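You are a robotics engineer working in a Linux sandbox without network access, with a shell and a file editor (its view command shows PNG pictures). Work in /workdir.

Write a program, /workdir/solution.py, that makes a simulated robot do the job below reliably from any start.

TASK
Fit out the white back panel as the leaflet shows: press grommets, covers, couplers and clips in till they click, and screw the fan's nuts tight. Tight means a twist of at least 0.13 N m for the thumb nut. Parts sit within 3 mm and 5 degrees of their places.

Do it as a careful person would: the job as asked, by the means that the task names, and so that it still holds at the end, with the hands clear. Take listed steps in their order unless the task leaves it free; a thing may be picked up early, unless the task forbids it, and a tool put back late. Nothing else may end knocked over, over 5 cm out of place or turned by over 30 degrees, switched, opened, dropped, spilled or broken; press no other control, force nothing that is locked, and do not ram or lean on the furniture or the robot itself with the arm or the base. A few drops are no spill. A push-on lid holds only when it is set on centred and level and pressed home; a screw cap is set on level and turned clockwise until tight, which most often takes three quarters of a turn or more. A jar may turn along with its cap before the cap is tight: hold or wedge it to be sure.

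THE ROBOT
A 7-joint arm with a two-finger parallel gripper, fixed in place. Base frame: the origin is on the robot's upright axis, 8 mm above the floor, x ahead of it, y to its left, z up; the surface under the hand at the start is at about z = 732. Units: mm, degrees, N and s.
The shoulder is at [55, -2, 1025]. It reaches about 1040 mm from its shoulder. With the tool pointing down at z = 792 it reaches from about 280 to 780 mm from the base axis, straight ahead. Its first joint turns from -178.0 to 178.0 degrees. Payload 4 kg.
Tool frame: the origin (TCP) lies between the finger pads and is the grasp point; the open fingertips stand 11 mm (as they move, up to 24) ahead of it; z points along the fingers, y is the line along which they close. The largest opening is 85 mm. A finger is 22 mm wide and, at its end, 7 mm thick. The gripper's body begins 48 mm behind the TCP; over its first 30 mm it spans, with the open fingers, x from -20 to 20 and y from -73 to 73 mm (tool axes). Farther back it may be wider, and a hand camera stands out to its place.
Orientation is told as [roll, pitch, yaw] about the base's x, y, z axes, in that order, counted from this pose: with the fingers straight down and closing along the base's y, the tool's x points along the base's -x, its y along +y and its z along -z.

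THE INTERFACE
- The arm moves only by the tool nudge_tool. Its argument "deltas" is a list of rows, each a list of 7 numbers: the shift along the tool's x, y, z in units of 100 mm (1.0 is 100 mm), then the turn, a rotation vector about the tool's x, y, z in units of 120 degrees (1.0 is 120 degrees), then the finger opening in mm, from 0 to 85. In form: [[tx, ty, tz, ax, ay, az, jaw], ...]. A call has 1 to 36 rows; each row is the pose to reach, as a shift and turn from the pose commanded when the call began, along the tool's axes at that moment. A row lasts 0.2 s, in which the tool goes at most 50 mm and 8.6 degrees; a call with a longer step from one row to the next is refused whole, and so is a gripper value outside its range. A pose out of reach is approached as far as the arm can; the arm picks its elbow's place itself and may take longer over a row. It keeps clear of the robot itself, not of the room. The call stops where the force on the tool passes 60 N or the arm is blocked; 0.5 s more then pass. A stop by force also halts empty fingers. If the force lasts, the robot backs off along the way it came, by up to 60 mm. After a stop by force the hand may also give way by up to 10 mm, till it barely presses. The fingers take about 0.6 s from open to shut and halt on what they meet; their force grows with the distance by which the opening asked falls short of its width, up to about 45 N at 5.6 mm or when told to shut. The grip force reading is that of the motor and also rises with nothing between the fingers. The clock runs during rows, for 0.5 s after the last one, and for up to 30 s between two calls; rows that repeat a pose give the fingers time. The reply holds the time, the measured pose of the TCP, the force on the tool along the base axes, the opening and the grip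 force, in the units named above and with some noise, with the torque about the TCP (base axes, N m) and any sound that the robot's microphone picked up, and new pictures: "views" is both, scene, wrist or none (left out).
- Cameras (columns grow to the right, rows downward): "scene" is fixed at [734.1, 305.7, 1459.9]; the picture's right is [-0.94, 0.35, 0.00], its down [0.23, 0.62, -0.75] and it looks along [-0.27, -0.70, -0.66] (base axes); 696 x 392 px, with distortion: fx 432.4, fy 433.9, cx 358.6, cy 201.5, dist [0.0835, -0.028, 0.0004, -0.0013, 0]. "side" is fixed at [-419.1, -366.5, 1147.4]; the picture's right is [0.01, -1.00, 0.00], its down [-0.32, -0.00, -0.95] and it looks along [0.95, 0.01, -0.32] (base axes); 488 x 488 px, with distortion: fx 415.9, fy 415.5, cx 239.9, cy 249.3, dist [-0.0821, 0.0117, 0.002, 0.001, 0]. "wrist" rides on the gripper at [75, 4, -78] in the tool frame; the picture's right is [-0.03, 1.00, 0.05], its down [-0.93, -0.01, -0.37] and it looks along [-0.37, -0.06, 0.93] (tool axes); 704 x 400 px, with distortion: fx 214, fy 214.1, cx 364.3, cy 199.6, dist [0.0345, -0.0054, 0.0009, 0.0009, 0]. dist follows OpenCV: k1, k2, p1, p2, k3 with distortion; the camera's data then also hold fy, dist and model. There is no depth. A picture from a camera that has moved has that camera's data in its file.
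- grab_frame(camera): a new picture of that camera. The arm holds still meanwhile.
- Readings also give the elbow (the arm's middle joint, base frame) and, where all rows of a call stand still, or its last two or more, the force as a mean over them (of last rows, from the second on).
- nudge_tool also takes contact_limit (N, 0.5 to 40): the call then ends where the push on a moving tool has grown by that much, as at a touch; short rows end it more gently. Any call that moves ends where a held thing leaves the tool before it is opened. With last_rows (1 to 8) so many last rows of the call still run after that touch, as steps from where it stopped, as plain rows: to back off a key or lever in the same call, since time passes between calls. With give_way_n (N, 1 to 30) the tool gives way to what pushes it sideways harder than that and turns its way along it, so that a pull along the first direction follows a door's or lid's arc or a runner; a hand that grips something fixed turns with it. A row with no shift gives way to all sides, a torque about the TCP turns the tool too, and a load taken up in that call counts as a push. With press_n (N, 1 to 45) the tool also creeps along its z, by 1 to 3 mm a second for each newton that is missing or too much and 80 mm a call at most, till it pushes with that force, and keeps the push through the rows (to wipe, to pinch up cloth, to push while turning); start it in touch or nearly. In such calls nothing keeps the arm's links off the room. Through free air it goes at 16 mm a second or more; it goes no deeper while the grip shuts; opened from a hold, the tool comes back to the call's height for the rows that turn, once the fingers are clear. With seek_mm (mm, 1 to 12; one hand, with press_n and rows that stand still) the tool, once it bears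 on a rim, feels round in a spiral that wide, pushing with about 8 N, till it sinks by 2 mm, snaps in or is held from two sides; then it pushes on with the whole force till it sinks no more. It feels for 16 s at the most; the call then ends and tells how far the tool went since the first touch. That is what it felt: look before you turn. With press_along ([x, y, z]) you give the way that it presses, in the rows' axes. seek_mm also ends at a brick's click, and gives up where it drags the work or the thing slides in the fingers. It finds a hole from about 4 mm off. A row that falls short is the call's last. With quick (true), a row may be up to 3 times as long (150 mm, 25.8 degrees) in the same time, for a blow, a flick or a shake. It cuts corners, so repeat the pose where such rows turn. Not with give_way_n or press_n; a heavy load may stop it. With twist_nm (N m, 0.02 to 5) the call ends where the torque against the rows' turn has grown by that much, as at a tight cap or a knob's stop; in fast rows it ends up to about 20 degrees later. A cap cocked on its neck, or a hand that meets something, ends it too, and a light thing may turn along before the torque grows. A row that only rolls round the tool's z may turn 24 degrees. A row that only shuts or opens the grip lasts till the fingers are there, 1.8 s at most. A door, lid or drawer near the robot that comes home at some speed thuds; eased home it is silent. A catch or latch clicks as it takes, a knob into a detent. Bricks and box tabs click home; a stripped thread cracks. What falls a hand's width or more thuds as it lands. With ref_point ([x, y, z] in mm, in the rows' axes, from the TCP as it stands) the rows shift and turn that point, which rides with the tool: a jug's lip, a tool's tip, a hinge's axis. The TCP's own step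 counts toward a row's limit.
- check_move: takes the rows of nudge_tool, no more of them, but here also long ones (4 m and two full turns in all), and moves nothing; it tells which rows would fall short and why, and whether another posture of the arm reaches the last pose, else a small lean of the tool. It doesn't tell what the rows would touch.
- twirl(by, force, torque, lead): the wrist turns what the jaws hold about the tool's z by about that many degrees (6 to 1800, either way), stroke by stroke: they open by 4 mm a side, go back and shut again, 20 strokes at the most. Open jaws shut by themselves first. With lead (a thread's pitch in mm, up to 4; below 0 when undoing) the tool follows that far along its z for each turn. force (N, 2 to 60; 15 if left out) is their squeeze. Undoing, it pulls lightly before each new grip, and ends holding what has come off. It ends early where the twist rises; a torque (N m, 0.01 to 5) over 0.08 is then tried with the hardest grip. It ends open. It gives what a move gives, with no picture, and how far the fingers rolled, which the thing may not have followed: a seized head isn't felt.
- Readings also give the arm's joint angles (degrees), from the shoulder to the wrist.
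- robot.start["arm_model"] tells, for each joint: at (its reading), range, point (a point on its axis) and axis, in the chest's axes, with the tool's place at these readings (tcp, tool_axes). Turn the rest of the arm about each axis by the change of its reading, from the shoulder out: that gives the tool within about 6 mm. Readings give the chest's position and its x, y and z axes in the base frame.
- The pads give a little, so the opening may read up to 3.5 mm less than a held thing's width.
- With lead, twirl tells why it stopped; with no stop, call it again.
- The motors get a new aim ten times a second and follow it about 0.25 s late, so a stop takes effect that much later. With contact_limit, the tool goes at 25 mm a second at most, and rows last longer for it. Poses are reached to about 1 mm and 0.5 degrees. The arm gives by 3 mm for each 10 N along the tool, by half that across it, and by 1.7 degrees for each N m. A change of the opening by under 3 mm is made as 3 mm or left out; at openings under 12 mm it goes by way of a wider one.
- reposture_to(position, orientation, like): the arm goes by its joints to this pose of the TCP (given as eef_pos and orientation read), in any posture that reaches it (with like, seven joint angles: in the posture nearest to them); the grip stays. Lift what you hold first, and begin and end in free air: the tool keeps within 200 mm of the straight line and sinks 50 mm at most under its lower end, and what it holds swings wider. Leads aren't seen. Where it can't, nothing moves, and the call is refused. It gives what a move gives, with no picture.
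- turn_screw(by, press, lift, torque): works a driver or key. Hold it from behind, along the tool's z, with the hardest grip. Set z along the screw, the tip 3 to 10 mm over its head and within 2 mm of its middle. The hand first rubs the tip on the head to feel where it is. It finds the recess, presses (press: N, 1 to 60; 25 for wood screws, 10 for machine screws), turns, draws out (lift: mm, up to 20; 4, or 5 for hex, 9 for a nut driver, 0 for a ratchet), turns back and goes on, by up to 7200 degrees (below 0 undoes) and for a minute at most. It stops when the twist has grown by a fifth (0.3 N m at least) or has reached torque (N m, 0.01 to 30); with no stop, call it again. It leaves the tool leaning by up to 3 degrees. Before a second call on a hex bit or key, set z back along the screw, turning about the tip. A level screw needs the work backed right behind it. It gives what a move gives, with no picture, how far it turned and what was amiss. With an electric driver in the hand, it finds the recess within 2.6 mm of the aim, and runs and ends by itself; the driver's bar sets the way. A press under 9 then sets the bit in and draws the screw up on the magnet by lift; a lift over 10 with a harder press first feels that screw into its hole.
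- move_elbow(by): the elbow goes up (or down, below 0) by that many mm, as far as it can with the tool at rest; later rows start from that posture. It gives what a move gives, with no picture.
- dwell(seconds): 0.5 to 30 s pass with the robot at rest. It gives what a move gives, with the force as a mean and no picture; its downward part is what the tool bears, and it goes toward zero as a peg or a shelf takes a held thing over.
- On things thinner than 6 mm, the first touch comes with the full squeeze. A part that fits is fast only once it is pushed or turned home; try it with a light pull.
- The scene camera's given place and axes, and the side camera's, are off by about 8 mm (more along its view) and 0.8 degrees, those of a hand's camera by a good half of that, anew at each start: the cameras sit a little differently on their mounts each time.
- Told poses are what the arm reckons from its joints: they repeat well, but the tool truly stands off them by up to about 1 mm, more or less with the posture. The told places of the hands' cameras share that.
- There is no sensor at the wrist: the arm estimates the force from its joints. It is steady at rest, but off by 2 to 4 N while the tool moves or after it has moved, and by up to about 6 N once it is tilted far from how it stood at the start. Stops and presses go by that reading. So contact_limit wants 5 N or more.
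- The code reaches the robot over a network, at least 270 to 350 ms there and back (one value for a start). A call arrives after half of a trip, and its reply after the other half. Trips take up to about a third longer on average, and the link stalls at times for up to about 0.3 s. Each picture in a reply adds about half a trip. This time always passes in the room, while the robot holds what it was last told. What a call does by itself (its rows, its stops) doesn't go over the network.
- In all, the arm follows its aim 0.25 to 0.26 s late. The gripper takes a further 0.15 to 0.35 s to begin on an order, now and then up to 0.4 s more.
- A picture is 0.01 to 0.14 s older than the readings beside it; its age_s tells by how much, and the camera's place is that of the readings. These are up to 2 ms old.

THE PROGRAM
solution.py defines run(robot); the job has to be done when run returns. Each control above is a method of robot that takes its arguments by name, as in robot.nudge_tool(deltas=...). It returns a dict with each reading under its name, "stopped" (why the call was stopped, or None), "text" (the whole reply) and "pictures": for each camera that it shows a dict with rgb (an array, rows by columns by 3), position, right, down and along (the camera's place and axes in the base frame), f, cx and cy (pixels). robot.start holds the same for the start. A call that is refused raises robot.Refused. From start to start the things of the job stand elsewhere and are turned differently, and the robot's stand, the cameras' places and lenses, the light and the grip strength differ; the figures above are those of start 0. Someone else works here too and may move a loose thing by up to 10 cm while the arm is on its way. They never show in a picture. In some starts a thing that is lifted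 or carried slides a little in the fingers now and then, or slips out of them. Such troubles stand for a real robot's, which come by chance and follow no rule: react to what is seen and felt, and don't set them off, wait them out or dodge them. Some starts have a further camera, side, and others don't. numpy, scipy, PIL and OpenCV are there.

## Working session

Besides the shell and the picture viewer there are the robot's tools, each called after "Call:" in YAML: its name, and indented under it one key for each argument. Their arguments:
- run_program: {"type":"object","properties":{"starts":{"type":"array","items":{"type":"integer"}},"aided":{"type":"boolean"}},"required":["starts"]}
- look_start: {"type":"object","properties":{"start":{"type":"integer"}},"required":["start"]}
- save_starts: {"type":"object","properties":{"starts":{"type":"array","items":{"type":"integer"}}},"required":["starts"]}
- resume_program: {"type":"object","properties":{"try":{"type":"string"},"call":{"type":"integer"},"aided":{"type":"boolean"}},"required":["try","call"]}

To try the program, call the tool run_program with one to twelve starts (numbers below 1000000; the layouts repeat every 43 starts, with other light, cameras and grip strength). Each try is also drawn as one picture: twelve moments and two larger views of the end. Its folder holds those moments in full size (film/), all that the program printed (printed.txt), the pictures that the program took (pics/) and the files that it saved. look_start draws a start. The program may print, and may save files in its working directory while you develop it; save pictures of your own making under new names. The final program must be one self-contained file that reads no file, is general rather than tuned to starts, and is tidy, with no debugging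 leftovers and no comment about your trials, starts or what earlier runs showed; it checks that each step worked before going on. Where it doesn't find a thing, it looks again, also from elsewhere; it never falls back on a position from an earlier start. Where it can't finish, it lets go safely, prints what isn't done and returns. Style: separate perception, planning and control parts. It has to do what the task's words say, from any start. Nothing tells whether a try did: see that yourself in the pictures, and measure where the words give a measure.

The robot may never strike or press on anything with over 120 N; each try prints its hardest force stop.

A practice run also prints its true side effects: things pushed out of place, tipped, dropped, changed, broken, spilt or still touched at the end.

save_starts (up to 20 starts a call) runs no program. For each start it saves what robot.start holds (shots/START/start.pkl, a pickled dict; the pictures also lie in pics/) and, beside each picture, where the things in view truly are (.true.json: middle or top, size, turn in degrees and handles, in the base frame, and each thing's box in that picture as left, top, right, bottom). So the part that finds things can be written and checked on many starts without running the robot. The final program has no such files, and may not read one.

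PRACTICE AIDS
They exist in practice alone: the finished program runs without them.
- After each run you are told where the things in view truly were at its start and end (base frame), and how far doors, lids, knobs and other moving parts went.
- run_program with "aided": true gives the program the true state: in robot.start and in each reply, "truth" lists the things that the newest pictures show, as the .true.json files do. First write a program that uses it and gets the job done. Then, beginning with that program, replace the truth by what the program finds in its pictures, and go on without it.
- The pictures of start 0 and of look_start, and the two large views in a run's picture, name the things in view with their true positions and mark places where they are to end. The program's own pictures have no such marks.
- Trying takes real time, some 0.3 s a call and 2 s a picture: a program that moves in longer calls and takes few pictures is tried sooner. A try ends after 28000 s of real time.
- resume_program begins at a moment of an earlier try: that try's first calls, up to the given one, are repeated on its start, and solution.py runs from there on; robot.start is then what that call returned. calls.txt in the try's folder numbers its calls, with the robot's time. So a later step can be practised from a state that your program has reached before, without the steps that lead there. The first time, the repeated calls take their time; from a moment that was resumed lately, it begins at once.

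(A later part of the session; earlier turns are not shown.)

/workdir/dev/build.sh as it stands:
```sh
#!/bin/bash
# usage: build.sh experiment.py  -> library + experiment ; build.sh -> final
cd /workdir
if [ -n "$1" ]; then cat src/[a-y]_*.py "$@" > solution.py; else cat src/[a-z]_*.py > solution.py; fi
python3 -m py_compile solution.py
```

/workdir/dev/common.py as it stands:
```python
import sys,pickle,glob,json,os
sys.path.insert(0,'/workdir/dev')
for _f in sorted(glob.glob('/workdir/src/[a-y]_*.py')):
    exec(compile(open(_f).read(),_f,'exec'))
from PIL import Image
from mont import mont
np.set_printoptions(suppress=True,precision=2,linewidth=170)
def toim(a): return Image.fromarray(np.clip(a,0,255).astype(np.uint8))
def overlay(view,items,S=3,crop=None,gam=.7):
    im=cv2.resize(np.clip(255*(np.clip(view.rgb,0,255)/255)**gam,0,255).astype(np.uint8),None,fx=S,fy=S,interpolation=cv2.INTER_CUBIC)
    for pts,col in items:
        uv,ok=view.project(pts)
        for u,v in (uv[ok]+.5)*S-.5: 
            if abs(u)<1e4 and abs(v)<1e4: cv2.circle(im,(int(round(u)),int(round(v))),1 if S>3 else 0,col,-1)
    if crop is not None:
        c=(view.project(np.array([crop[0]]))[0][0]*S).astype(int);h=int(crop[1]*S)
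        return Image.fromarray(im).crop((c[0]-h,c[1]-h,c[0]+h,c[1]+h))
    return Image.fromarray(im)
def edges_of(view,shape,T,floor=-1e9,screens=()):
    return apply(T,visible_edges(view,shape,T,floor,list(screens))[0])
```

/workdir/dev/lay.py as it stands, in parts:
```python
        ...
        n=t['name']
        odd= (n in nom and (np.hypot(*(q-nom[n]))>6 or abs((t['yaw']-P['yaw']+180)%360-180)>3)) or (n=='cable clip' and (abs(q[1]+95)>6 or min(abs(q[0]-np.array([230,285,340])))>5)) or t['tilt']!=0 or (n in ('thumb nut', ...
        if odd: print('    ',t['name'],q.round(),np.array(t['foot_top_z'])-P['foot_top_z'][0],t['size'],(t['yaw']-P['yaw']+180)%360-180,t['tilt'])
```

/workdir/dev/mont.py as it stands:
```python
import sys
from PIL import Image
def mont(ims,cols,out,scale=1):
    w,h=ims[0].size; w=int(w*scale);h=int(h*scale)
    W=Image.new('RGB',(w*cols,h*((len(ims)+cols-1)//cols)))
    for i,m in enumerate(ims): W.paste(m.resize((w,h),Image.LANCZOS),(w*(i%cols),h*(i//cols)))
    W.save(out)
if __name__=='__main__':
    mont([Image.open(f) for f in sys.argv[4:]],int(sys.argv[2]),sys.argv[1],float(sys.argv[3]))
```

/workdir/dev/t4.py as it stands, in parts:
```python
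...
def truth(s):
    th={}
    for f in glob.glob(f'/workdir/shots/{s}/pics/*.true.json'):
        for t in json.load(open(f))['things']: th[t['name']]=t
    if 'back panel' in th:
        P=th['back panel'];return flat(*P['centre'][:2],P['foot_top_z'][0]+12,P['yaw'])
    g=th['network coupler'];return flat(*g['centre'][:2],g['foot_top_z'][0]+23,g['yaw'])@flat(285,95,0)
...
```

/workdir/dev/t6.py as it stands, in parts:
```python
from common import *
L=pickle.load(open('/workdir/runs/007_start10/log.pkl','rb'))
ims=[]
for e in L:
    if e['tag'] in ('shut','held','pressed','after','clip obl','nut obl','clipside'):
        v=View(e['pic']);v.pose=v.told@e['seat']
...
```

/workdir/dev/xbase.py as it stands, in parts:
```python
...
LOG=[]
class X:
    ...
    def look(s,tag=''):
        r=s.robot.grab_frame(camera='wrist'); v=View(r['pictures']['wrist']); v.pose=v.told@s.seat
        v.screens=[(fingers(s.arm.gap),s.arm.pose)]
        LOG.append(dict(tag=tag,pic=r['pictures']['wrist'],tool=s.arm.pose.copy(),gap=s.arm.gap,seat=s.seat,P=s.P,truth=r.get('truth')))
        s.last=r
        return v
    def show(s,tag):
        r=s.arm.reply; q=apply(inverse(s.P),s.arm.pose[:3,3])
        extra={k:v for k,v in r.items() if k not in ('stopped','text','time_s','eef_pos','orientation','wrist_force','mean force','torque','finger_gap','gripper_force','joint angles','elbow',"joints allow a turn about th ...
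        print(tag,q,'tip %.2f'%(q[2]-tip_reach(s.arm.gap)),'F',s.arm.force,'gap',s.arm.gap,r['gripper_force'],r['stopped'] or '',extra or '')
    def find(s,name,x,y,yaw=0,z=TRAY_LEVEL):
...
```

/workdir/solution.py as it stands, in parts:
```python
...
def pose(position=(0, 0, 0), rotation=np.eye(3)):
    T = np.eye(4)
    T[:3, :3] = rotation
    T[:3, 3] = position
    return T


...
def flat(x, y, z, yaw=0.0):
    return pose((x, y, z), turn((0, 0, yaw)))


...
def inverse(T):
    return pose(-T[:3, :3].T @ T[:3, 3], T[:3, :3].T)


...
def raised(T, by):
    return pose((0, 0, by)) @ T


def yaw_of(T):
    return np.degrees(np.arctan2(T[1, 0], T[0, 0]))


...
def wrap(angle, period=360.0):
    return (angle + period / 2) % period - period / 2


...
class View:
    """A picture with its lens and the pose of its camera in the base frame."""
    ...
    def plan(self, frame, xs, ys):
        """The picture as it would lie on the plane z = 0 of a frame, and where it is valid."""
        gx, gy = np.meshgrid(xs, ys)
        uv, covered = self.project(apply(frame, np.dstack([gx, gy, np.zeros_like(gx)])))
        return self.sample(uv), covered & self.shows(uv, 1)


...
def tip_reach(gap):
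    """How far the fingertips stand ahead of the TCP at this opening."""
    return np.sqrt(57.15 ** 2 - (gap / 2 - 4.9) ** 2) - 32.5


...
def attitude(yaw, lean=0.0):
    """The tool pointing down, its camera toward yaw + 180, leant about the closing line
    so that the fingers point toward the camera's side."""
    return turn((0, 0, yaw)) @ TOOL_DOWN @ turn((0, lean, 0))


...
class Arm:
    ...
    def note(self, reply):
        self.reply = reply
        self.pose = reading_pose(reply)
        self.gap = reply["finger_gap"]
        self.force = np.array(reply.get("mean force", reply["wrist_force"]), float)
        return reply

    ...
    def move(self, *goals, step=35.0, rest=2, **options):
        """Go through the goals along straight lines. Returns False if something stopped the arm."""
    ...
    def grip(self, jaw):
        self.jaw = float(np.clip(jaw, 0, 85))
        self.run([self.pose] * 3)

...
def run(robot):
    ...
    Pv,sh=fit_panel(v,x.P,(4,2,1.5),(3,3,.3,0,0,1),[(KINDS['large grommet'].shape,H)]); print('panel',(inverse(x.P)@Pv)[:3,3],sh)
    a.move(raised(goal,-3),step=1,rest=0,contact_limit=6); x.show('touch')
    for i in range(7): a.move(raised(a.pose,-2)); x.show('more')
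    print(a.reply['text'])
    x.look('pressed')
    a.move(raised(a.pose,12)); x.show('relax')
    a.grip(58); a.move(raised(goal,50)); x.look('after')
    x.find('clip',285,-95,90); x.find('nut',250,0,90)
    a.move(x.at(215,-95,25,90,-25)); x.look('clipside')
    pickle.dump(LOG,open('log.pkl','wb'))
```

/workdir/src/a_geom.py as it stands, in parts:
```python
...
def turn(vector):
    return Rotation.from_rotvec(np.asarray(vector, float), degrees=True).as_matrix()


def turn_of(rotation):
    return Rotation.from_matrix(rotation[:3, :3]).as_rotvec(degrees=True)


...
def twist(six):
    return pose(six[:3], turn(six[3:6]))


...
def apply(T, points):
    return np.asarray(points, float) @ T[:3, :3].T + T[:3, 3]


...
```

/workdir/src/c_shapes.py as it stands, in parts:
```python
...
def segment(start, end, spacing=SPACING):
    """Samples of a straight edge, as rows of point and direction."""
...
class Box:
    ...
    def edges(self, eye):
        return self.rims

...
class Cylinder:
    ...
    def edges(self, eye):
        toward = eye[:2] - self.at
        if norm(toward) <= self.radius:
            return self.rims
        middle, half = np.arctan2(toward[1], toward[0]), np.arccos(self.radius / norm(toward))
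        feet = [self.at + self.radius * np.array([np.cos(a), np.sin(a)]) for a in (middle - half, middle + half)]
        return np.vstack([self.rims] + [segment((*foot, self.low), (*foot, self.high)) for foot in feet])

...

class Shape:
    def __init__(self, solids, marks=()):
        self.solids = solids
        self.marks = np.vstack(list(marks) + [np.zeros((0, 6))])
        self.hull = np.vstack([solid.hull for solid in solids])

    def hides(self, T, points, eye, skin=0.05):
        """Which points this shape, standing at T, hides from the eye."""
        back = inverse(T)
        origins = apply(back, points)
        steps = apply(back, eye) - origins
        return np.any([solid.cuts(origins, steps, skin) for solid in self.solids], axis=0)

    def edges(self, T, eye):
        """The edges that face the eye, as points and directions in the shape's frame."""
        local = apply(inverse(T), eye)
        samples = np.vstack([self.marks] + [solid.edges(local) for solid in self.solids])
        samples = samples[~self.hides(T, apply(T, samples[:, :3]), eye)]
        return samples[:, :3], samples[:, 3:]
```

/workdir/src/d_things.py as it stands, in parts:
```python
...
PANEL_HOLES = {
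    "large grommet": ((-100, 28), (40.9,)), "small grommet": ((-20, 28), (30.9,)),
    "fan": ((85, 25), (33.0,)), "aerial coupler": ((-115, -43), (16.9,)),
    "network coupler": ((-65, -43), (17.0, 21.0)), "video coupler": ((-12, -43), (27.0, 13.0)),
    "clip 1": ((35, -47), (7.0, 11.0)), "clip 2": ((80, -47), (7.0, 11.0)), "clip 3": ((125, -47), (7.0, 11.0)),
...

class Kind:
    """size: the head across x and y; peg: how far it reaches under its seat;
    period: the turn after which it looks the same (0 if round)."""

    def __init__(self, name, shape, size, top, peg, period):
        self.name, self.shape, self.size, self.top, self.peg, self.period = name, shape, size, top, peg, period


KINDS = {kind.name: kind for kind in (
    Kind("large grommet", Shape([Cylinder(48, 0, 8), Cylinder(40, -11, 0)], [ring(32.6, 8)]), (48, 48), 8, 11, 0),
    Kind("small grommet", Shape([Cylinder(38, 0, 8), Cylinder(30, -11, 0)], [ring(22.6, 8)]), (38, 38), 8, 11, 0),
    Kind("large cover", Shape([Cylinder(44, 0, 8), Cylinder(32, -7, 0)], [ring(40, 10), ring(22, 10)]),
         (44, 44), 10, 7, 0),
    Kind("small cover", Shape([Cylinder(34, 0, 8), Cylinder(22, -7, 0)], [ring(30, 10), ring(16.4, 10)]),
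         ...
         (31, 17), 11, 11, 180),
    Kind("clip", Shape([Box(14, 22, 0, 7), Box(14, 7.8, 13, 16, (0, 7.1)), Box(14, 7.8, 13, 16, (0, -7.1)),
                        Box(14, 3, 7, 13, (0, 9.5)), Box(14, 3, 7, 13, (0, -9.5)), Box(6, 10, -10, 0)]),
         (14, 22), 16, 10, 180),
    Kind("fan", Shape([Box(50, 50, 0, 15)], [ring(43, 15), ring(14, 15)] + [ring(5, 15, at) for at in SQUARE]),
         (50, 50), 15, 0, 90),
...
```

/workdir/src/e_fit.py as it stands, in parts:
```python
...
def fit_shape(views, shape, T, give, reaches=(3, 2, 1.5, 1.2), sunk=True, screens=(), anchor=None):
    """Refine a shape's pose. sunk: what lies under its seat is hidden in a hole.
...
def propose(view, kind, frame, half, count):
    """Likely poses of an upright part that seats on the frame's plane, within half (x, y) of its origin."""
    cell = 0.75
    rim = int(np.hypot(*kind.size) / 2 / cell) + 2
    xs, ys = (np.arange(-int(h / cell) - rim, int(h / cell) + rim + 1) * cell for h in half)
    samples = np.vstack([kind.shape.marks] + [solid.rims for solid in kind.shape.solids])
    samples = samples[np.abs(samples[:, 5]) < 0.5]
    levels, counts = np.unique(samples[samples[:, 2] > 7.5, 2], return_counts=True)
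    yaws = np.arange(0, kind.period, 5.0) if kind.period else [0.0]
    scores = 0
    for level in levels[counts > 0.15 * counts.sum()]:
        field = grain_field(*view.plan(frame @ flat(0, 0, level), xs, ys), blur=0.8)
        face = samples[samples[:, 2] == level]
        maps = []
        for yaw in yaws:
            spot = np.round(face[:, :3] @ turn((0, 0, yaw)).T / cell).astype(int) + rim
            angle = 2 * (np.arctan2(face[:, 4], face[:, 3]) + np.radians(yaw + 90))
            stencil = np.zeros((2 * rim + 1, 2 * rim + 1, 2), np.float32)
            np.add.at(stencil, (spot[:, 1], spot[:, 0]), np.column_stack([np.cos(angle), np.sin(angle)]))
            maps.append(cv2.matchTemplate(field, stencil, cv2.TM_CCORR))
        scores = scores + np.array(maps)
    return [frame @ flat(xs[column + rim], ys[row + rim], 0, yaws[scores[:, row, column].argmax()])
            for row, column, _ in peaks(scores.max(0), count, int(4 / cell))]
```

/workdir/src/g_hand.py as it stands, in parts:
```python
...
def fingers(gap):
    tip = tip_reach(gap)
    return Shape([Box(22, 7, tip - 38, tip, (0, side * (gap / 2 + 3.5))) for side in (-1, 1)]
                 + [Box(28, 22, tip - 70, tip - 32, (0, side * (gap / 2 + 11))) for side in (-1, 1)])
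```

View /workdir/dev/a.png

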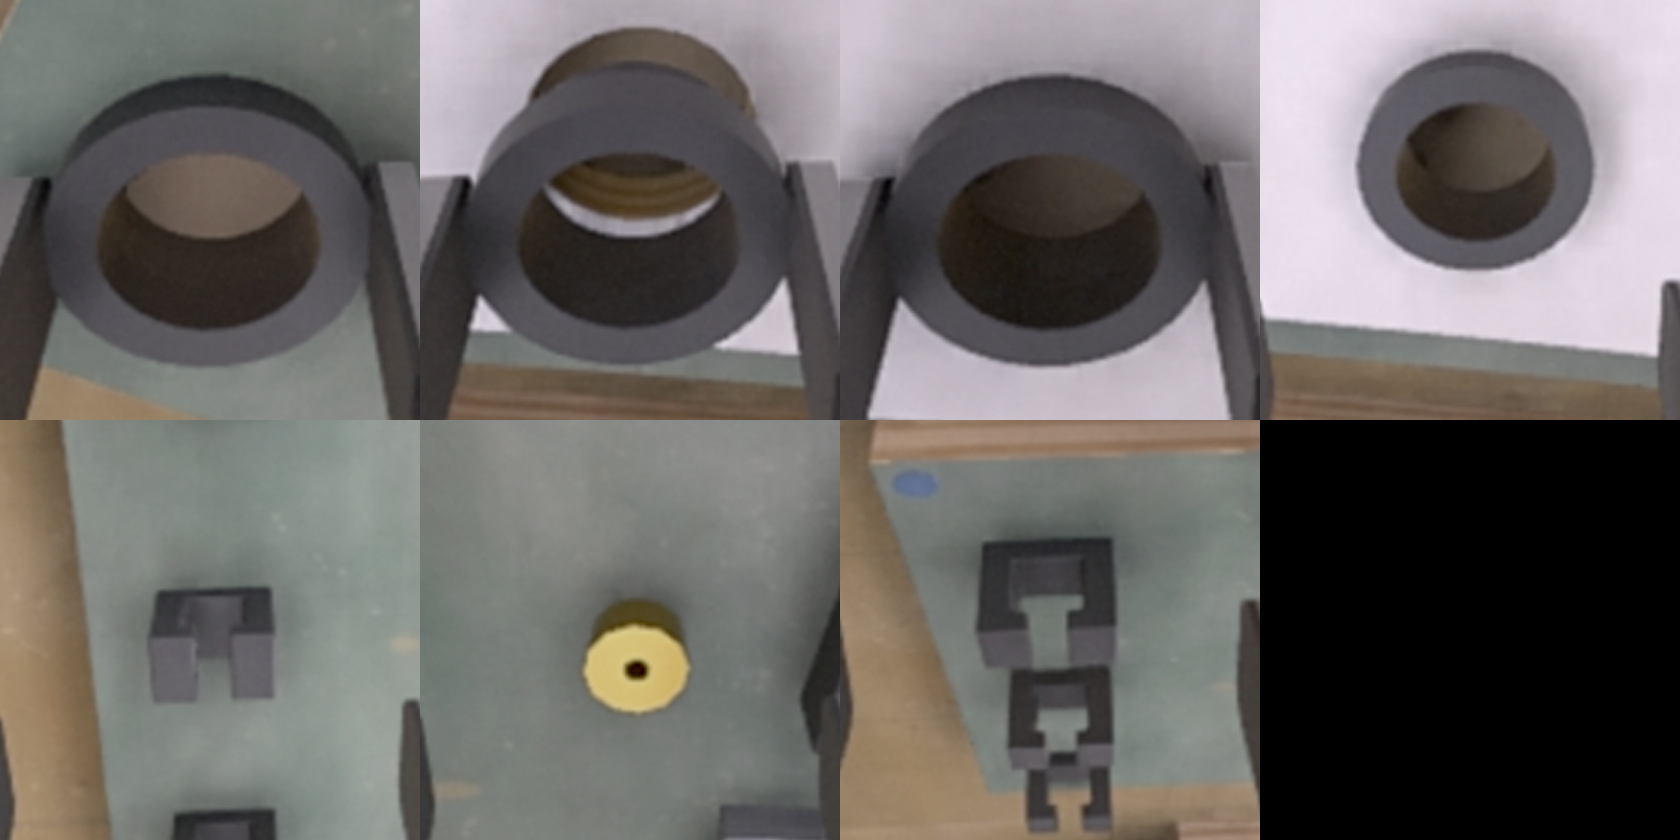

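```bash
cd /workdir
python3 - <<'E'
p='/workdir/src/c_shapes.py';s=open(p).read()
s=s.replace('''class Shape:
    def __init__(self, solids, marks=()):
        self.solids = solids
''','''def extruded(profile, width):
    """Edges of an outline in y and z that is drawn out along x."""
    ends = [[(x, y, z) for y, z in profile] for x in (-width / 2, width / 2)]
    return np.vstack([segment(end[i - 1], end[i]) for end in ends for i in range(len(end))]
                     + [segment(a, b) for a, b in zip(*ends)])


class Shape:
    """fillers are solids that hide things but whose edges are given among the marks."""

    def __init__(self, solids, marks=(), fillers=()):
        self.edged, self.solids = solids, [*solids, *fillers]
''').replace("for solid in solids])\n\n    def hides","for solid in self.solids])\n\n    def hides").replace("[solid.edges(local) for solid in self.solids]","[solid.edges(local) for solid in self.edged]")
open(p,'w').write(s)
p='/workdir/src/e_fit.py';s=open(p).read()
s=s.replace("for solid in kind.shape.solids]","for solid in kind.shape.edged]")
open(p,'w').write(s)
p='/workdir/src/d_things.py';s=open(p).read()
a=s.index('    Kind("clip"');b=s.index('    Kind("fan"')
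s=s[:a]+'''    Kind("clip", Shape([Box(6, 10, -10, 0)], [extruded(CLIP_PROFILE, 14)],
                       [Box(14, 22, 0, 4)] + [Box(14, 5, 3, 16, (0, y)) for y in (-8.5, 8.5)]
                       + [Box(14, 7.8, 13, 16, (0, y)) for y in (-7.1, 7.1)]), (14, 22), 16, 10, 180),
'''+s[b:]
s=s.replace('''

class Kind''','''CLIP_PROFILE = [(side * y, z) for side in (1, -1)
                for y, z in [(11, 0), (11, 16), (3.2, 16), (3.2, 13), (6, 13), (6, 4)][::side]]


class Kind''')
open(p,'w').write(s)
E
cat > dev/t7.py <<'E'
from common import *
L=pickle.load(open('/workdir/runs/007_start10/log.pkl','rb'))
ims=[]
for e in L:
    if e['tag'] in ('clip obl','clipside'):
        v=View(e['pic']);v.pose=v.told@e['seat']
        x=285.7 if e['tag']=='clip obl' else 230.7
        k=KINDS['clip'];T,sh=fit_shape([v],k.shape,e['P']@flat(x,-94.4,-12),(3,3,0,0,0,3));print(sh,(inverse(e['P'])@T)[:3,3])
        ims.append(overlay(v,[(edges_of(v,k.shape,T,T[2,3]-1),(255,0,0))],S=9,crop=(T[:3,3]+[0,0,8],33),gam=.5))
        im,ok=v.plan(T@pose((7,0,0),np.array([[0,0,1],[1,0,0],[0,1,0.]])),np.arange(-15,15,.05),np.arange(22,-8,-.05)); im=np.ascontiguousarray(255*(np.clip(im,0,255)/120)**.8)
        for t in range(-14,15,2):
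            for s in range(-6,21,2): cv2.circle(im,((t+15)*20,(22-s)*20),3 if t*s==0 else 1,(255,0,0),-1)
        ims.append(toim(im))
mont(ims,4,'/workdir/dev/a.png',.7)
E
python3 dev/t7.py
cat > dev/x4.py <<'E'
def run(robot):
    x=X(robot); a=x.arm
    def stage(G,hs):
        for h in hs: a.move(raised(G,h),step=5,rest=1)
        return (a.pose[:3,3]-raised(G,hs[-1])[:3,3])
    def pick(name,px,py,yaw,width,clear=1.5):
        k=KINDS[name]; T=x.find(name,px,py,yaw)
        gy=yaw_of(x.P)+270+yaw
        if k.period: gy+=wrap(yaw_of(T)-gy,90)
        else: T=flat(*T[:3,3],gy+90)
        a.grip(width+10); G=pose(T[:3,3]+[0,0,tip_reach(width)+clear],attitude(gy))
        e=stage(G,(12,7,4,2,0)); a.grip(0); held=inverse(a.pose)@T; print(' picked',e,a.gap)
        a.move(raised(G,14),step=4,rest=0); a.move(raised(G,70)); return held
    def insert(name,held,X,Y,z,yaw,start,force):
        k=KINDS[name]
        goal=x.P@flat(X,Y,z,yaw)@inverse(held)
        a.move(raised(goal,60),raised(goal,start+12)); e=stage(goal,(start+7,start+4,start+2)); x.look(name+' held')
        z0=a.pose[2,3]
        a.move(raised(goal,-1),step=1,rest=0,contact_limit=5); h=a.pose[2,3]-goal[2,3]
        print(' ',name,'err',e,'stopped at %.1f'%h,bool(a.reply['stopped']))
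        if h>3.5:
            a.run([a.pose]*3,press_n=10,seek_mm=3); x.show(' seek h=%.1f'%(a.pose[2,3]-goal[2,3]))
        if force:
            a.run([a.pose]*10,press_n=force); x.show(' press h=%.1f'%(a.pose[2,3]-goal[2,3]))
        return goal
    def leave(goal,w):
        if a.force[2]>3: a.move(raised(a.pose,a.force[2]/2.2))
        x.show(' relaxed'); a.grip(w+8); a.move(raised(goal,20),step=5,rest=0); a.move(raised(goal,65)); x.look('after')
    for name,px,py,X_,Y_,z,w in [('large grommet',-328,60,-100,28,0,48),('large cover',-328,-25,-100,28,8,44),('network coupler',-285,-95,-65,-43,0,21),('clip',230,-95,35,-47,0,14)]:
        held=pick(name,px,py,0,w); g=insert(name,held,X_,Y_,z,0,KINDS[name].peg,40); leave(g,w)
    held=pick('fan',251,63,90,50,4); fy=yaw_of(inverse(x.P)@a.pose@held); g=insert('fan',held,85,25,0,round(fy/90)*90,34,0); leave(g,50)
    held=pick('guard',322,38,90,50); fy=yaw_of(inverse(x.P)@a.pose@held); g=insert('guard',held,85,25,15,round(fy/90)*90,19,0); leave(g,50)
    held=pick('nut',250,1,0,18,4); g=insert('nut',held,65,5,24,0,10,0)
    for i in range(4):
        a.note(robot.twirl(by=1800,force=15,torque=.2,lead=.7)); x.show(' twirl h=%.1f'%(a.pose[2,3]-g[2,3])); x.look('twirl')
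        print([t for t in x.last['truth'] if t['name']=='thumb nut'])
        pickle.dump(LOG,open('log.pkl','wb'))
E
dev/build.sh dev/xbase.py dev/x4.py
```

```text
0.7772315740585327 [285.55 -94.62 -12.  ]
0.7625292539596558 [230.79 -94.75 -12.  ]
```

View /workdir/dev/a.png

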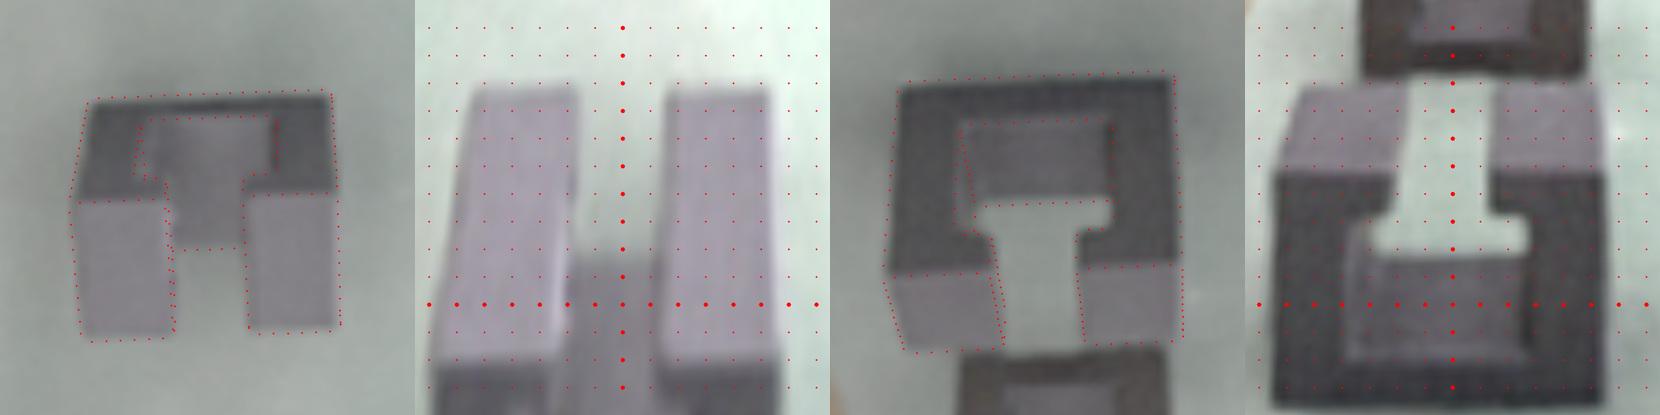

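Call:
run_program:
  starts: [10]
  aided: true

```text
start 10: the program ran to its end; ended at 525 s after 196 calls; force stops 0; side effects: none; picture: runs/008_start10/film.png
truly, at the start (base frame, mm): cooling fan middle [314.0, -542.0, 763.0], turned -140.0 degrees; fan guard middle [254.0, -586.0, 760.0], turned -132.0 degrees; large grommet middle [642.0, -64.0, 754.0], turned -125.0 degrees; small grommet middle [593.0, -135.0, 754.0], turned -125.0 degrees; large grommet cover middle [572.0, -16.0, 757.0], turned -125.0 degrees; small grommet cover middle [523.0, -87.0, 757.0], turned -125.0 degrees; aerial coupler middle [522.0, 34.0, 758.0], turned -125.0 degrees; network coupler middle [490.0, -11.0, 756.0], turned -125.0 degrees; video coupler middle [458.0, -57.0, 756.0], turned -125.0 degrees; cable clip middle [197.0, -435.0, 759.0], turned -125.0 degrees; cable clip middle [166.0, -480.0, 759.0], turned -125.0 degrees; cable clip middle [134.0, -525.0, 759.0], turned -125.0 degrees; thumb nut middle [264.0, -506.0, 762.0], turned -33.0 degrees; thumb nut middle [191.0, -549.0, 762.0], turned -126.0 degrees; back panel middle [406.0, -300.0, 779.0], turned -125.0 degrees; leaflet middle [580.0, -431.0, 872.0], turned -128.0 degrees
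truly, at the end (base frame, mm): cooling fan middle [378.0, -384.0, 775.0], turned -125.0 degrees; fan guard middle [378.0, -383.0, 787.0], turned -125.0 degrees; large grommet middle [486.0, -233.0, 766.0], turned -124.0 degrees; small grommet middle [593.0, -135.0, 754.0], turned -125.0 degrees; large grommet cover middle [486.0, -233.0, 777.0], turned -125.0 degrees; small grommet cover middle [523.0, -87.0, 757.0], turned -125.0 degrees; aerial coupler middle [522.0, 34.0, 758.0], turned -125.0 degrees; network coupler middle [408.0, -221.0, 768.0], turned -125.0 degrees; video coupler middle [458.0, -57.0, 756.0], turned -125.0 degrees; cable clip middle [261.0, -417.0, 753.0], turned -141.0 degrees; cable clip middle [166.0, -480.0, 759.0], turned -125.0 degrees; cable clip middle [134.0, -525.0, 759.0], turned -125.0 degrees; thumb nut middle [373.0, -355.0, 798.0], turned -50.0 degrees; thumb nut middle [191.0, -549.0, 762.0], turned -126.0 degrees; back panel middle [406.0, -299.0, 779.0], turned -125.0 degrees; leaflet middle [580.0, -431.0, 872.0], turned -128.0 degrees
 [-0.63  0.2   0.06] 50.0
  fan err [-0.    0.04  0.61] stopped at 0.1 False
 relaxed [85.35 24.25 24.97] tip 3.97 F [-0.1 -0.7  1.3] gap 50.0 56.7  
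guard [322.63  38.43 -12.  ] 0.98 [322.66  38.42 -11.85] 0.93 83.0
 picked [ 0.58  1.09 -0.52] 50.0
  guard err [0.42 0.27 0.09] stopped at 3.7 True
 seek h=2.8 [85.   25.97 40.27] tip 19.27 F [-0.62 -0.31  6.89] gap 50.0 56.1  {'the tool went since the first touch': [0.2, -1.4, -0.4]}
 relaxed [83.67 26.14 40.07] tip 19.07 F [-1.51 -0.93  1.63] gap 50.0 56.0  
nut [250.91   0.48 -12.  ] 0.92 [250.86   0.44 -11.99] 0.88 0.0
 picked [0.33 0.65 0.18] 18.0
  nut err [ 0.1  -0.64  0.08] stopped at 9.5 True
 seek h=3.6 [64.61  3.79 56.17] tip 31.66 F [-0.31 -1.81  6.84] gap 18.0 56.5  {'the tool went since the first touch': [-1.0, 0.3, -0.5]}
 twirl h=1.8 [65.45  4.86 54.37] tip 30.41 F [-0.62 -0.81 -1.5 ] gap 27.5 0.0  {'fingers rolled': 940.0, 'strokes': 6}
[{'name': 'thumb nut', 'centre': [373.0, -356.0, 800.0], 'size': [18.0, 18.0, 13.0], 'yaw': 111.0, 'tilt': 0, 'foot_top_z': [794.0, 807.0]}, {'name': 'thumb nut', 'centre': [191.0, -549.0, 762.0], 'size': [18.0, 18.0, 13.0], 'yaw': -126.0, 'tilt': 0, 'foot_top_z': [756.0, 769.0]}]
 twirl h=0.9 [64.38  4.48 53.47] tip 29.43 F [ 0.47 -1.51 -1.38] gap 26.5 0.2  {'fingers rolled': 900.0, 'strokes': 6}
[{'name': 'thumb nut', 'centre': [373.0, -355.0, 799.0], 'size': [18.0, 18.0, 13.0], 'yaw': -53.0, 'tilt': 0, 'foot_top_z': [792.0, 805.0]}, {'name': 'thumb nut', 'centre': [191.0, -549.0, 762.0], 'size': [18.0, 18.0, 13.0], 'yaw': -126.0, 'tilt': 0, 'foot_top_z': [756.0, 769.0]}]
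 twirl h=0.5 [64.67  4.92 53.07] tip 28.96 F [-0.06 -1.39 -1.54] gap 25.6 0.1 the twist at the wrist rose to the torque asked for {'fingers rolled': 335.0, 'strokes': 4}
[{'name': 'thumb nut', 'centre': [373.0, -356.0, 798.0], 'size': [18.0, 18.0, 13.0], 'yaw': -46.0, 'tilt': 0, 'foot_top_z': [792.0, 805.0]}, {'name': 'thumb nut', 'centre': [191.0, -549.0, 762.0], 'size': [18.0, 18.0, 13.0], 'yaw': -126.0, 'tilt': 0, 'foot_top_z': [756.0, 769.0]}]
 twirl h=0.4 [64.67  4.92 52.97] tip 28.86 F [ 0.51 -0.12 -1.22] gap 25.6 0.1 the twist at the wrist rose to the torque asked for {'fingers rolled': 2.0, 'strokes': 2}
[{'name': 'thumb nut', 'centre': [373.0, -355.0, 798.0], 'size': [18.0, 18.0, 13.0], 'yaw': -50.0, 'tilt': 0, 'foot_top_z': [792.0, 805.0]}, {'name': 'thumb nut', 'centre': [191.0, -549.0, 762.0], 'size': [18.0, 18.0, 13.0], 'yaw': -126.0, 'tilt': 0, 'foot_top_z': [756.0, 769.0]}]
```

```bash
cd /workdir; head -32 runs/008_start10/printed.txt | cut -c1-260; cat > dev/t6.py <<'E'
from common import *
L=pickle.load(open('/workdir/runs/008_start10/log.pkl','rb'))
ims=[]
for e in L:
    if 'held' in e['tag'] or e['tag'] in ('after','twirl'):
        v=View(e['pic']);v.pose=v.told@e['seat']
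        c=apply(e['tool'],(0,0,22 if e['tag']!='after' else 80))
        ims.append(overlay(v,[],S=2,crop=(c,80)))
mont(ims,6,'/workdir/dev/a.png',.9)
E
python3 dev/t6.py
```

```text
seat [ 6.61 -5.21  0.67] [ 0.02 -0.35  0.42] P [ 406.39 -299.76  767.58] [   0.06   -0.01 -124.78] 0.06762896783881052
large grommet [-327.8    59.31  -12.  ] 0.96 [-327.86   59.27  -12.35] 0.96 0.0
 picked [ 0.41 -0.83 -0.35] 48.1
  large grommet err [ 0.58 -0.07 -1.07] stopped at 1.2 True
 press h=-0.8 [-99.79  29.11  21.64] tip 0.29 F [-10.3    3.74  32.51] gap 48.1 57.1  {'heard': 'snap'}
 relaxed [-99.79  29.11  21.64] tip 0.29 F [-3.56  1.34 12.74] gap 48.1 56.4  
large cover [-327.71  -25.62  -12.  ] 0.99 [-327.79  -25.65  -12.06] 0.94 0.0
 picked [-0.9  -0.31  0.33] 43.9
  large cover err [ 0.3  -0.39 -0.93] stopped at 1.4 False
 press h=0.4 [-100.11   27.81   32.14] tip 10.09 F [-9.41  4.13 34.28] gap 43.9 56.5  {'heard': 'snap'}
 relaxed [-100.11   27.81   32.14] tip 10.09 F [-2.79  1.08 11.03] gap 43.9 57.0  
network coupler [-284.65  -95.61  -12.  ] 0.79 [-284.7   -95.69  -12.43] 0.86 0.3
 picked [ 0.01 -0.68  0.13] 20.9
  network coupler err [-0.26  0.02  0.09] stopped at 0.9 True
 press h=-0.5 [-64.7  -42.82  25.6 ] tip 1.22 F [-7.05  3.37 33.69] gap 20.9 56.8  {'heard': 'snap'}
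 relaxed [-64.7  -42.82  25.6 ] tip 1.22 F [-1.3   0.1   6.18] gap 20.9 56.2  
clip [230.6 -94.9 -12. ] 0.9 [230.41 -94.94 -11.98] 0.84 -0.1
 picked [ 0.01  0.55 -0.39] 14.0
  clip err [ 0.27  0.54 -0.25] stopped at -1.1 False
 press h=-2.1 [ 34.64 -45.79  23.77] tip -0.67 F [-5.3   3.68 33.67] gap 0.0 46.3  
 relaxed [ 34.78 -45.81  23.87] tip -0.57 F [-0.43 -1.16  6.22] gap 0.0 47.0  
fan [251.19  63.01 -12.  ] 0.98 [251.2   62.96 -11.9 ] 0.96 74.6
 picked [-0.63  0.2   0.06] 50.0
  fan err [-0.    0.04  0.61] stopped at 0.1 False
 relaxed [85.35 24.25 24.97] tip 3.97 F [-0.1 -0.7  1.3] gap 50.0 56.7  
guard [322.63  38.43 -12.  ] 0.98 [322.66  38.42 -11.85] 0.93 83.0
 picked [ 0.58  1.09 -0.52] 50.0
  guard err [0.42 0.27 0.09] stopped at 3.7 True
 seek h=2.8 [85.   25.97 40.27] tip 19.27 F [-0.62 -0.31  6.89] gap 50.0 56.1  {'the tool went since the first touch': [0.2, -1.4, -0.4]}
 relaxed [83.67 26.14 40.07] tip 19.07 F [-1.51 -0.93  1.63] gap 50.0 56.0  
nut [250.91   0.48 -12.  ] 0.92 [250.86   0.44 -11.99] 0.88 0.0
 picked [0.33 0.65 0.18] 18.0
```

View /workdir/dev/a.png

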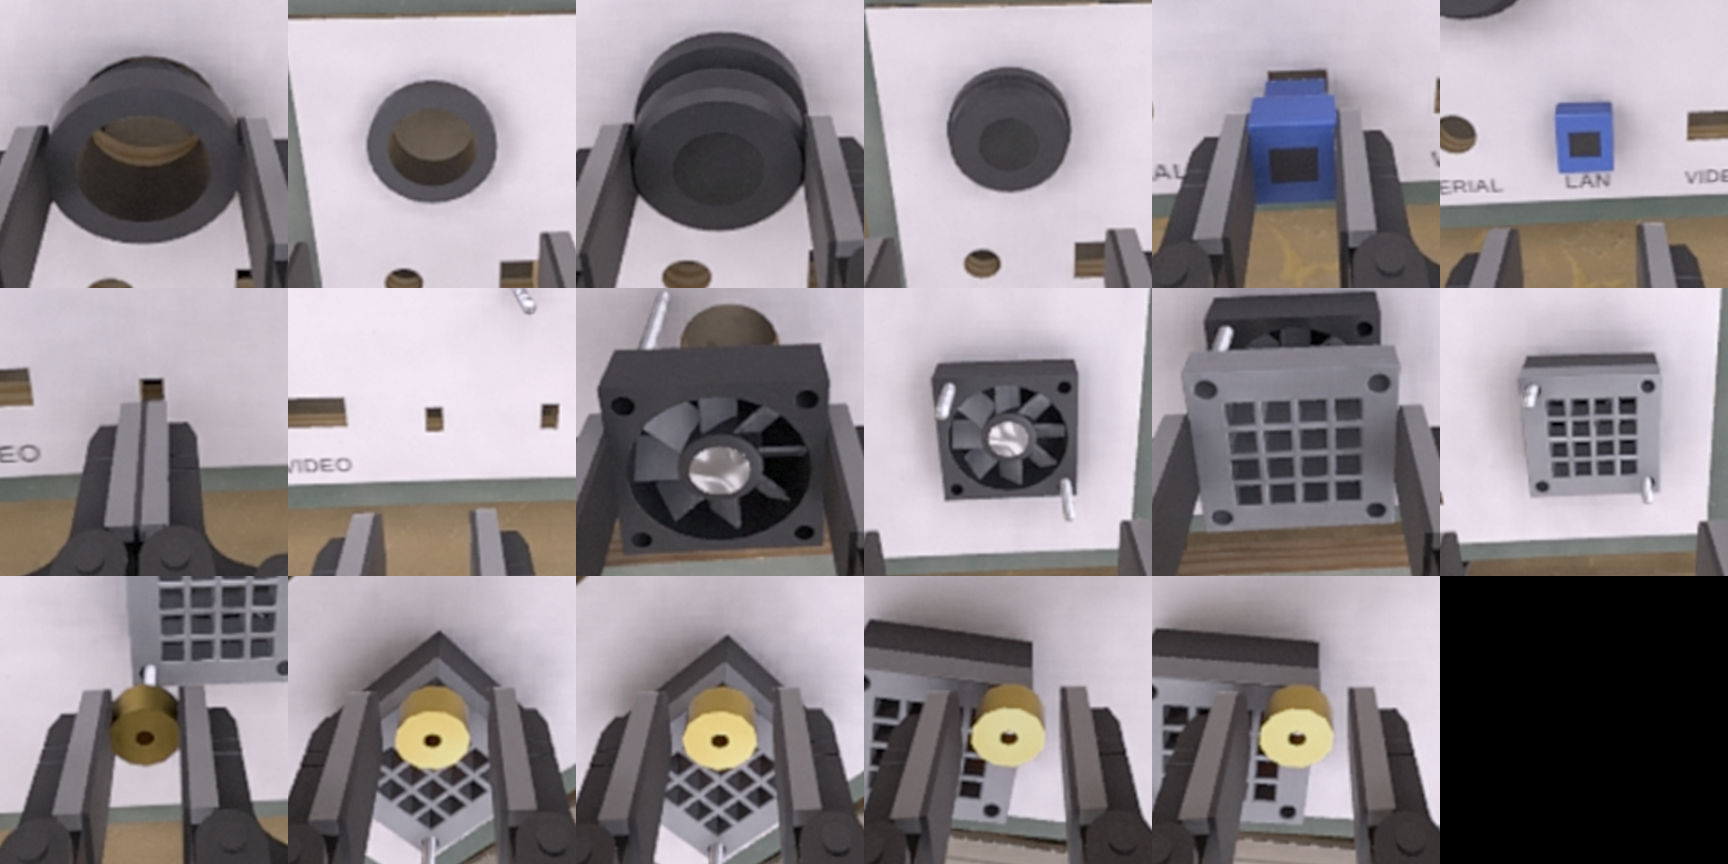

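View /workdir/runs/008_start10/film.png

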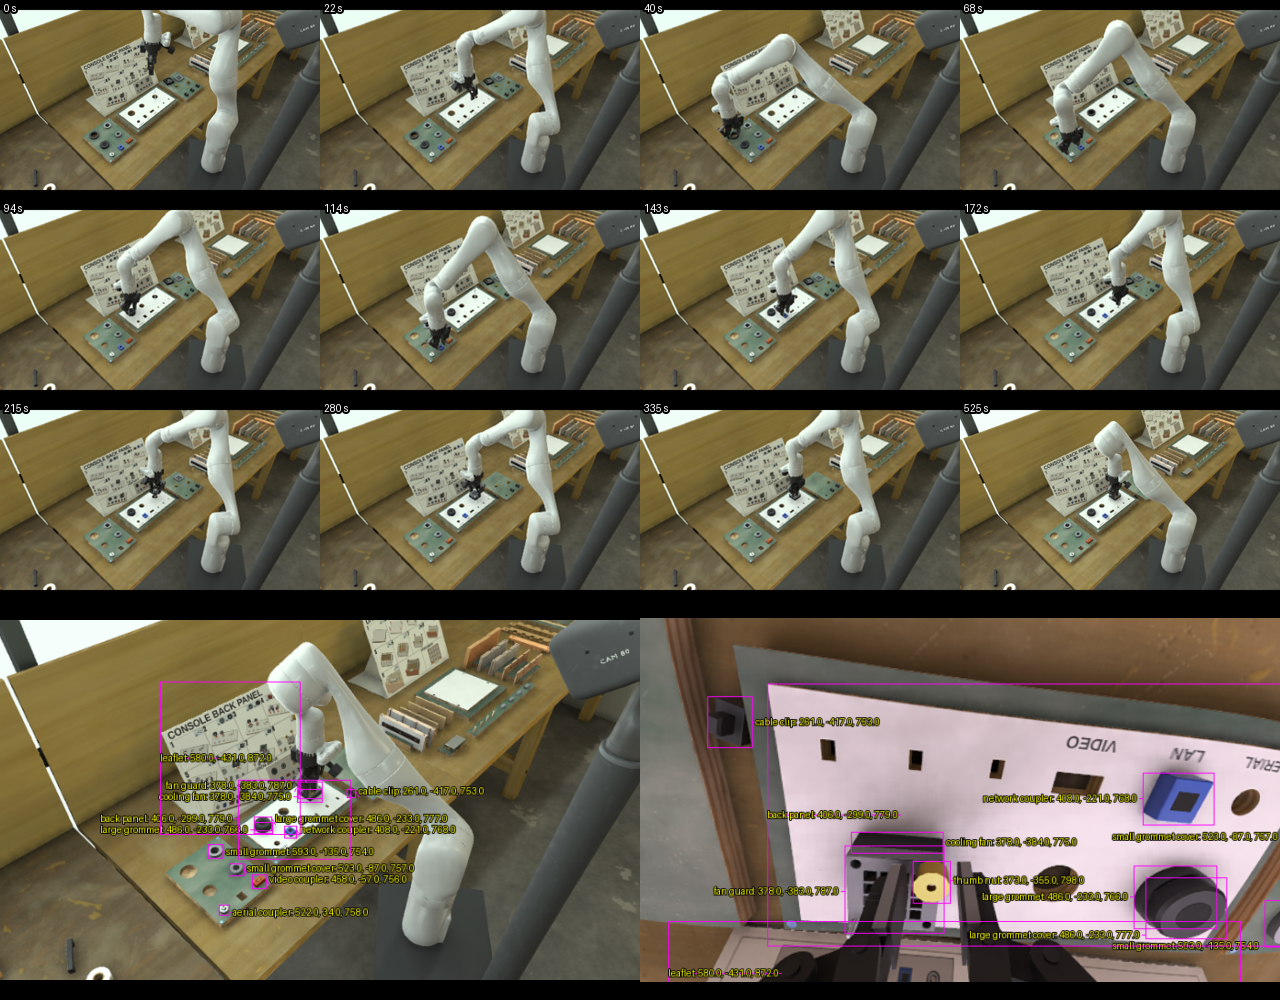

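```bash
cd /workdir
cat > dev/t8.py <<'E'
from common import *
o=pickle.load(open('/workdir/runs/005_start10/out.pkl','rb'))
V=[View(x['pictures']['wrist']) for x in o]
for v in V: v.pose=v.told@twist([6.46,-5.07,-0.04,-0.02,-0.33,0.4])
P=flat(406.25,-299.82,768.2,-124.75)
xs=np.arange(-450,450,.5);ys=np.arange(150,-260,-.5)
out=[]
for z in (-12,):
  acc=np.zeros((len(ys),len(xs),3));best=np.full((len(ys),len(xs)),1e9)
  for i in (0,3,6,11,14,15,16,17,18,19,20):
    im,ok=V[i].plan(P@flat(0,0,z),xs,ys);c=apply(inverse(P),V[i].pose[:3,3])
    d=np.hypot(*np.meshgrid(xs-c[0],ys-c[1]))/(c[2]-z);m=ok&(d<best);acc[m]=im[m];best[m]=d[m]
  acc=np.ascontiguousarray(acc)
  for x in range(-440,441,20):
    for y in range(-240,141,20): cv2.circle(acc,((x+450)*2,(150-y)*2),2 if x%100==0 and y%100==0 else 1,(255,0,0),-1)
toim(acc).save('/workdir/dev/a.png')
L=pickle.load(open('/workdir/runs/008_start10/log.pkl','rb'))
for e in L:
    if 'held' in e['tag'] and 'clip' not in e['tag']:
        n=e['tag'][:-5];k=KINDS[n];v=View(e['pic']);v.pose=v.told@e['seat'];v.screens=[(fingers(e['gap']),e['tool'])]
        cl=4 if n in('fan','nut') else 1.5
        res=[]
        for dz in (0,2,4):
            H0=e['tool']@pose((0,0,tip_reach(e['gap'])+cl+dz),np.diag([1.,-1,-1]))@flat(0,0,0,90)
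            H,sh=fit_shape([v],k.shape,H0,(3,3,3,5,1,1),sunk=False);res.append((sh,H))
        sh,H=max(res,key=lambda r:r[0]);D=inverse(e['tool'])@H
        print(n,round(sh,2),D[:3,3]-[0,0,tip_reach(e['gap'])+cl],turn_of(np.diag([1.,-1,-1])@D[:3,:3]@turn((0,0,-90))))
E
python3 dev/t8.py
```

```text
large grommet 0.81 [-0.44 -0.07 -1.11] [-0.11 -0.32 -0.  ]
large cover 0.84 [ 0.35 -0.31 -0.14] [ 0.19 -0.47  0.  ]
network coupler 0.95 [-1.75 -0.71  2.24] [ 0.13 -1.28 -0.18]
fan 0.83 [-1.    0.34 -0.  ] [-0.47  0.01  0.02]
guard 0.91 [-1.89  0.07  3.49] [ 0.08 -0.4   0.07]
nut 0.74 [-1.31 -0.01  1.93] [-0.05  0.53 -0.  ]
```

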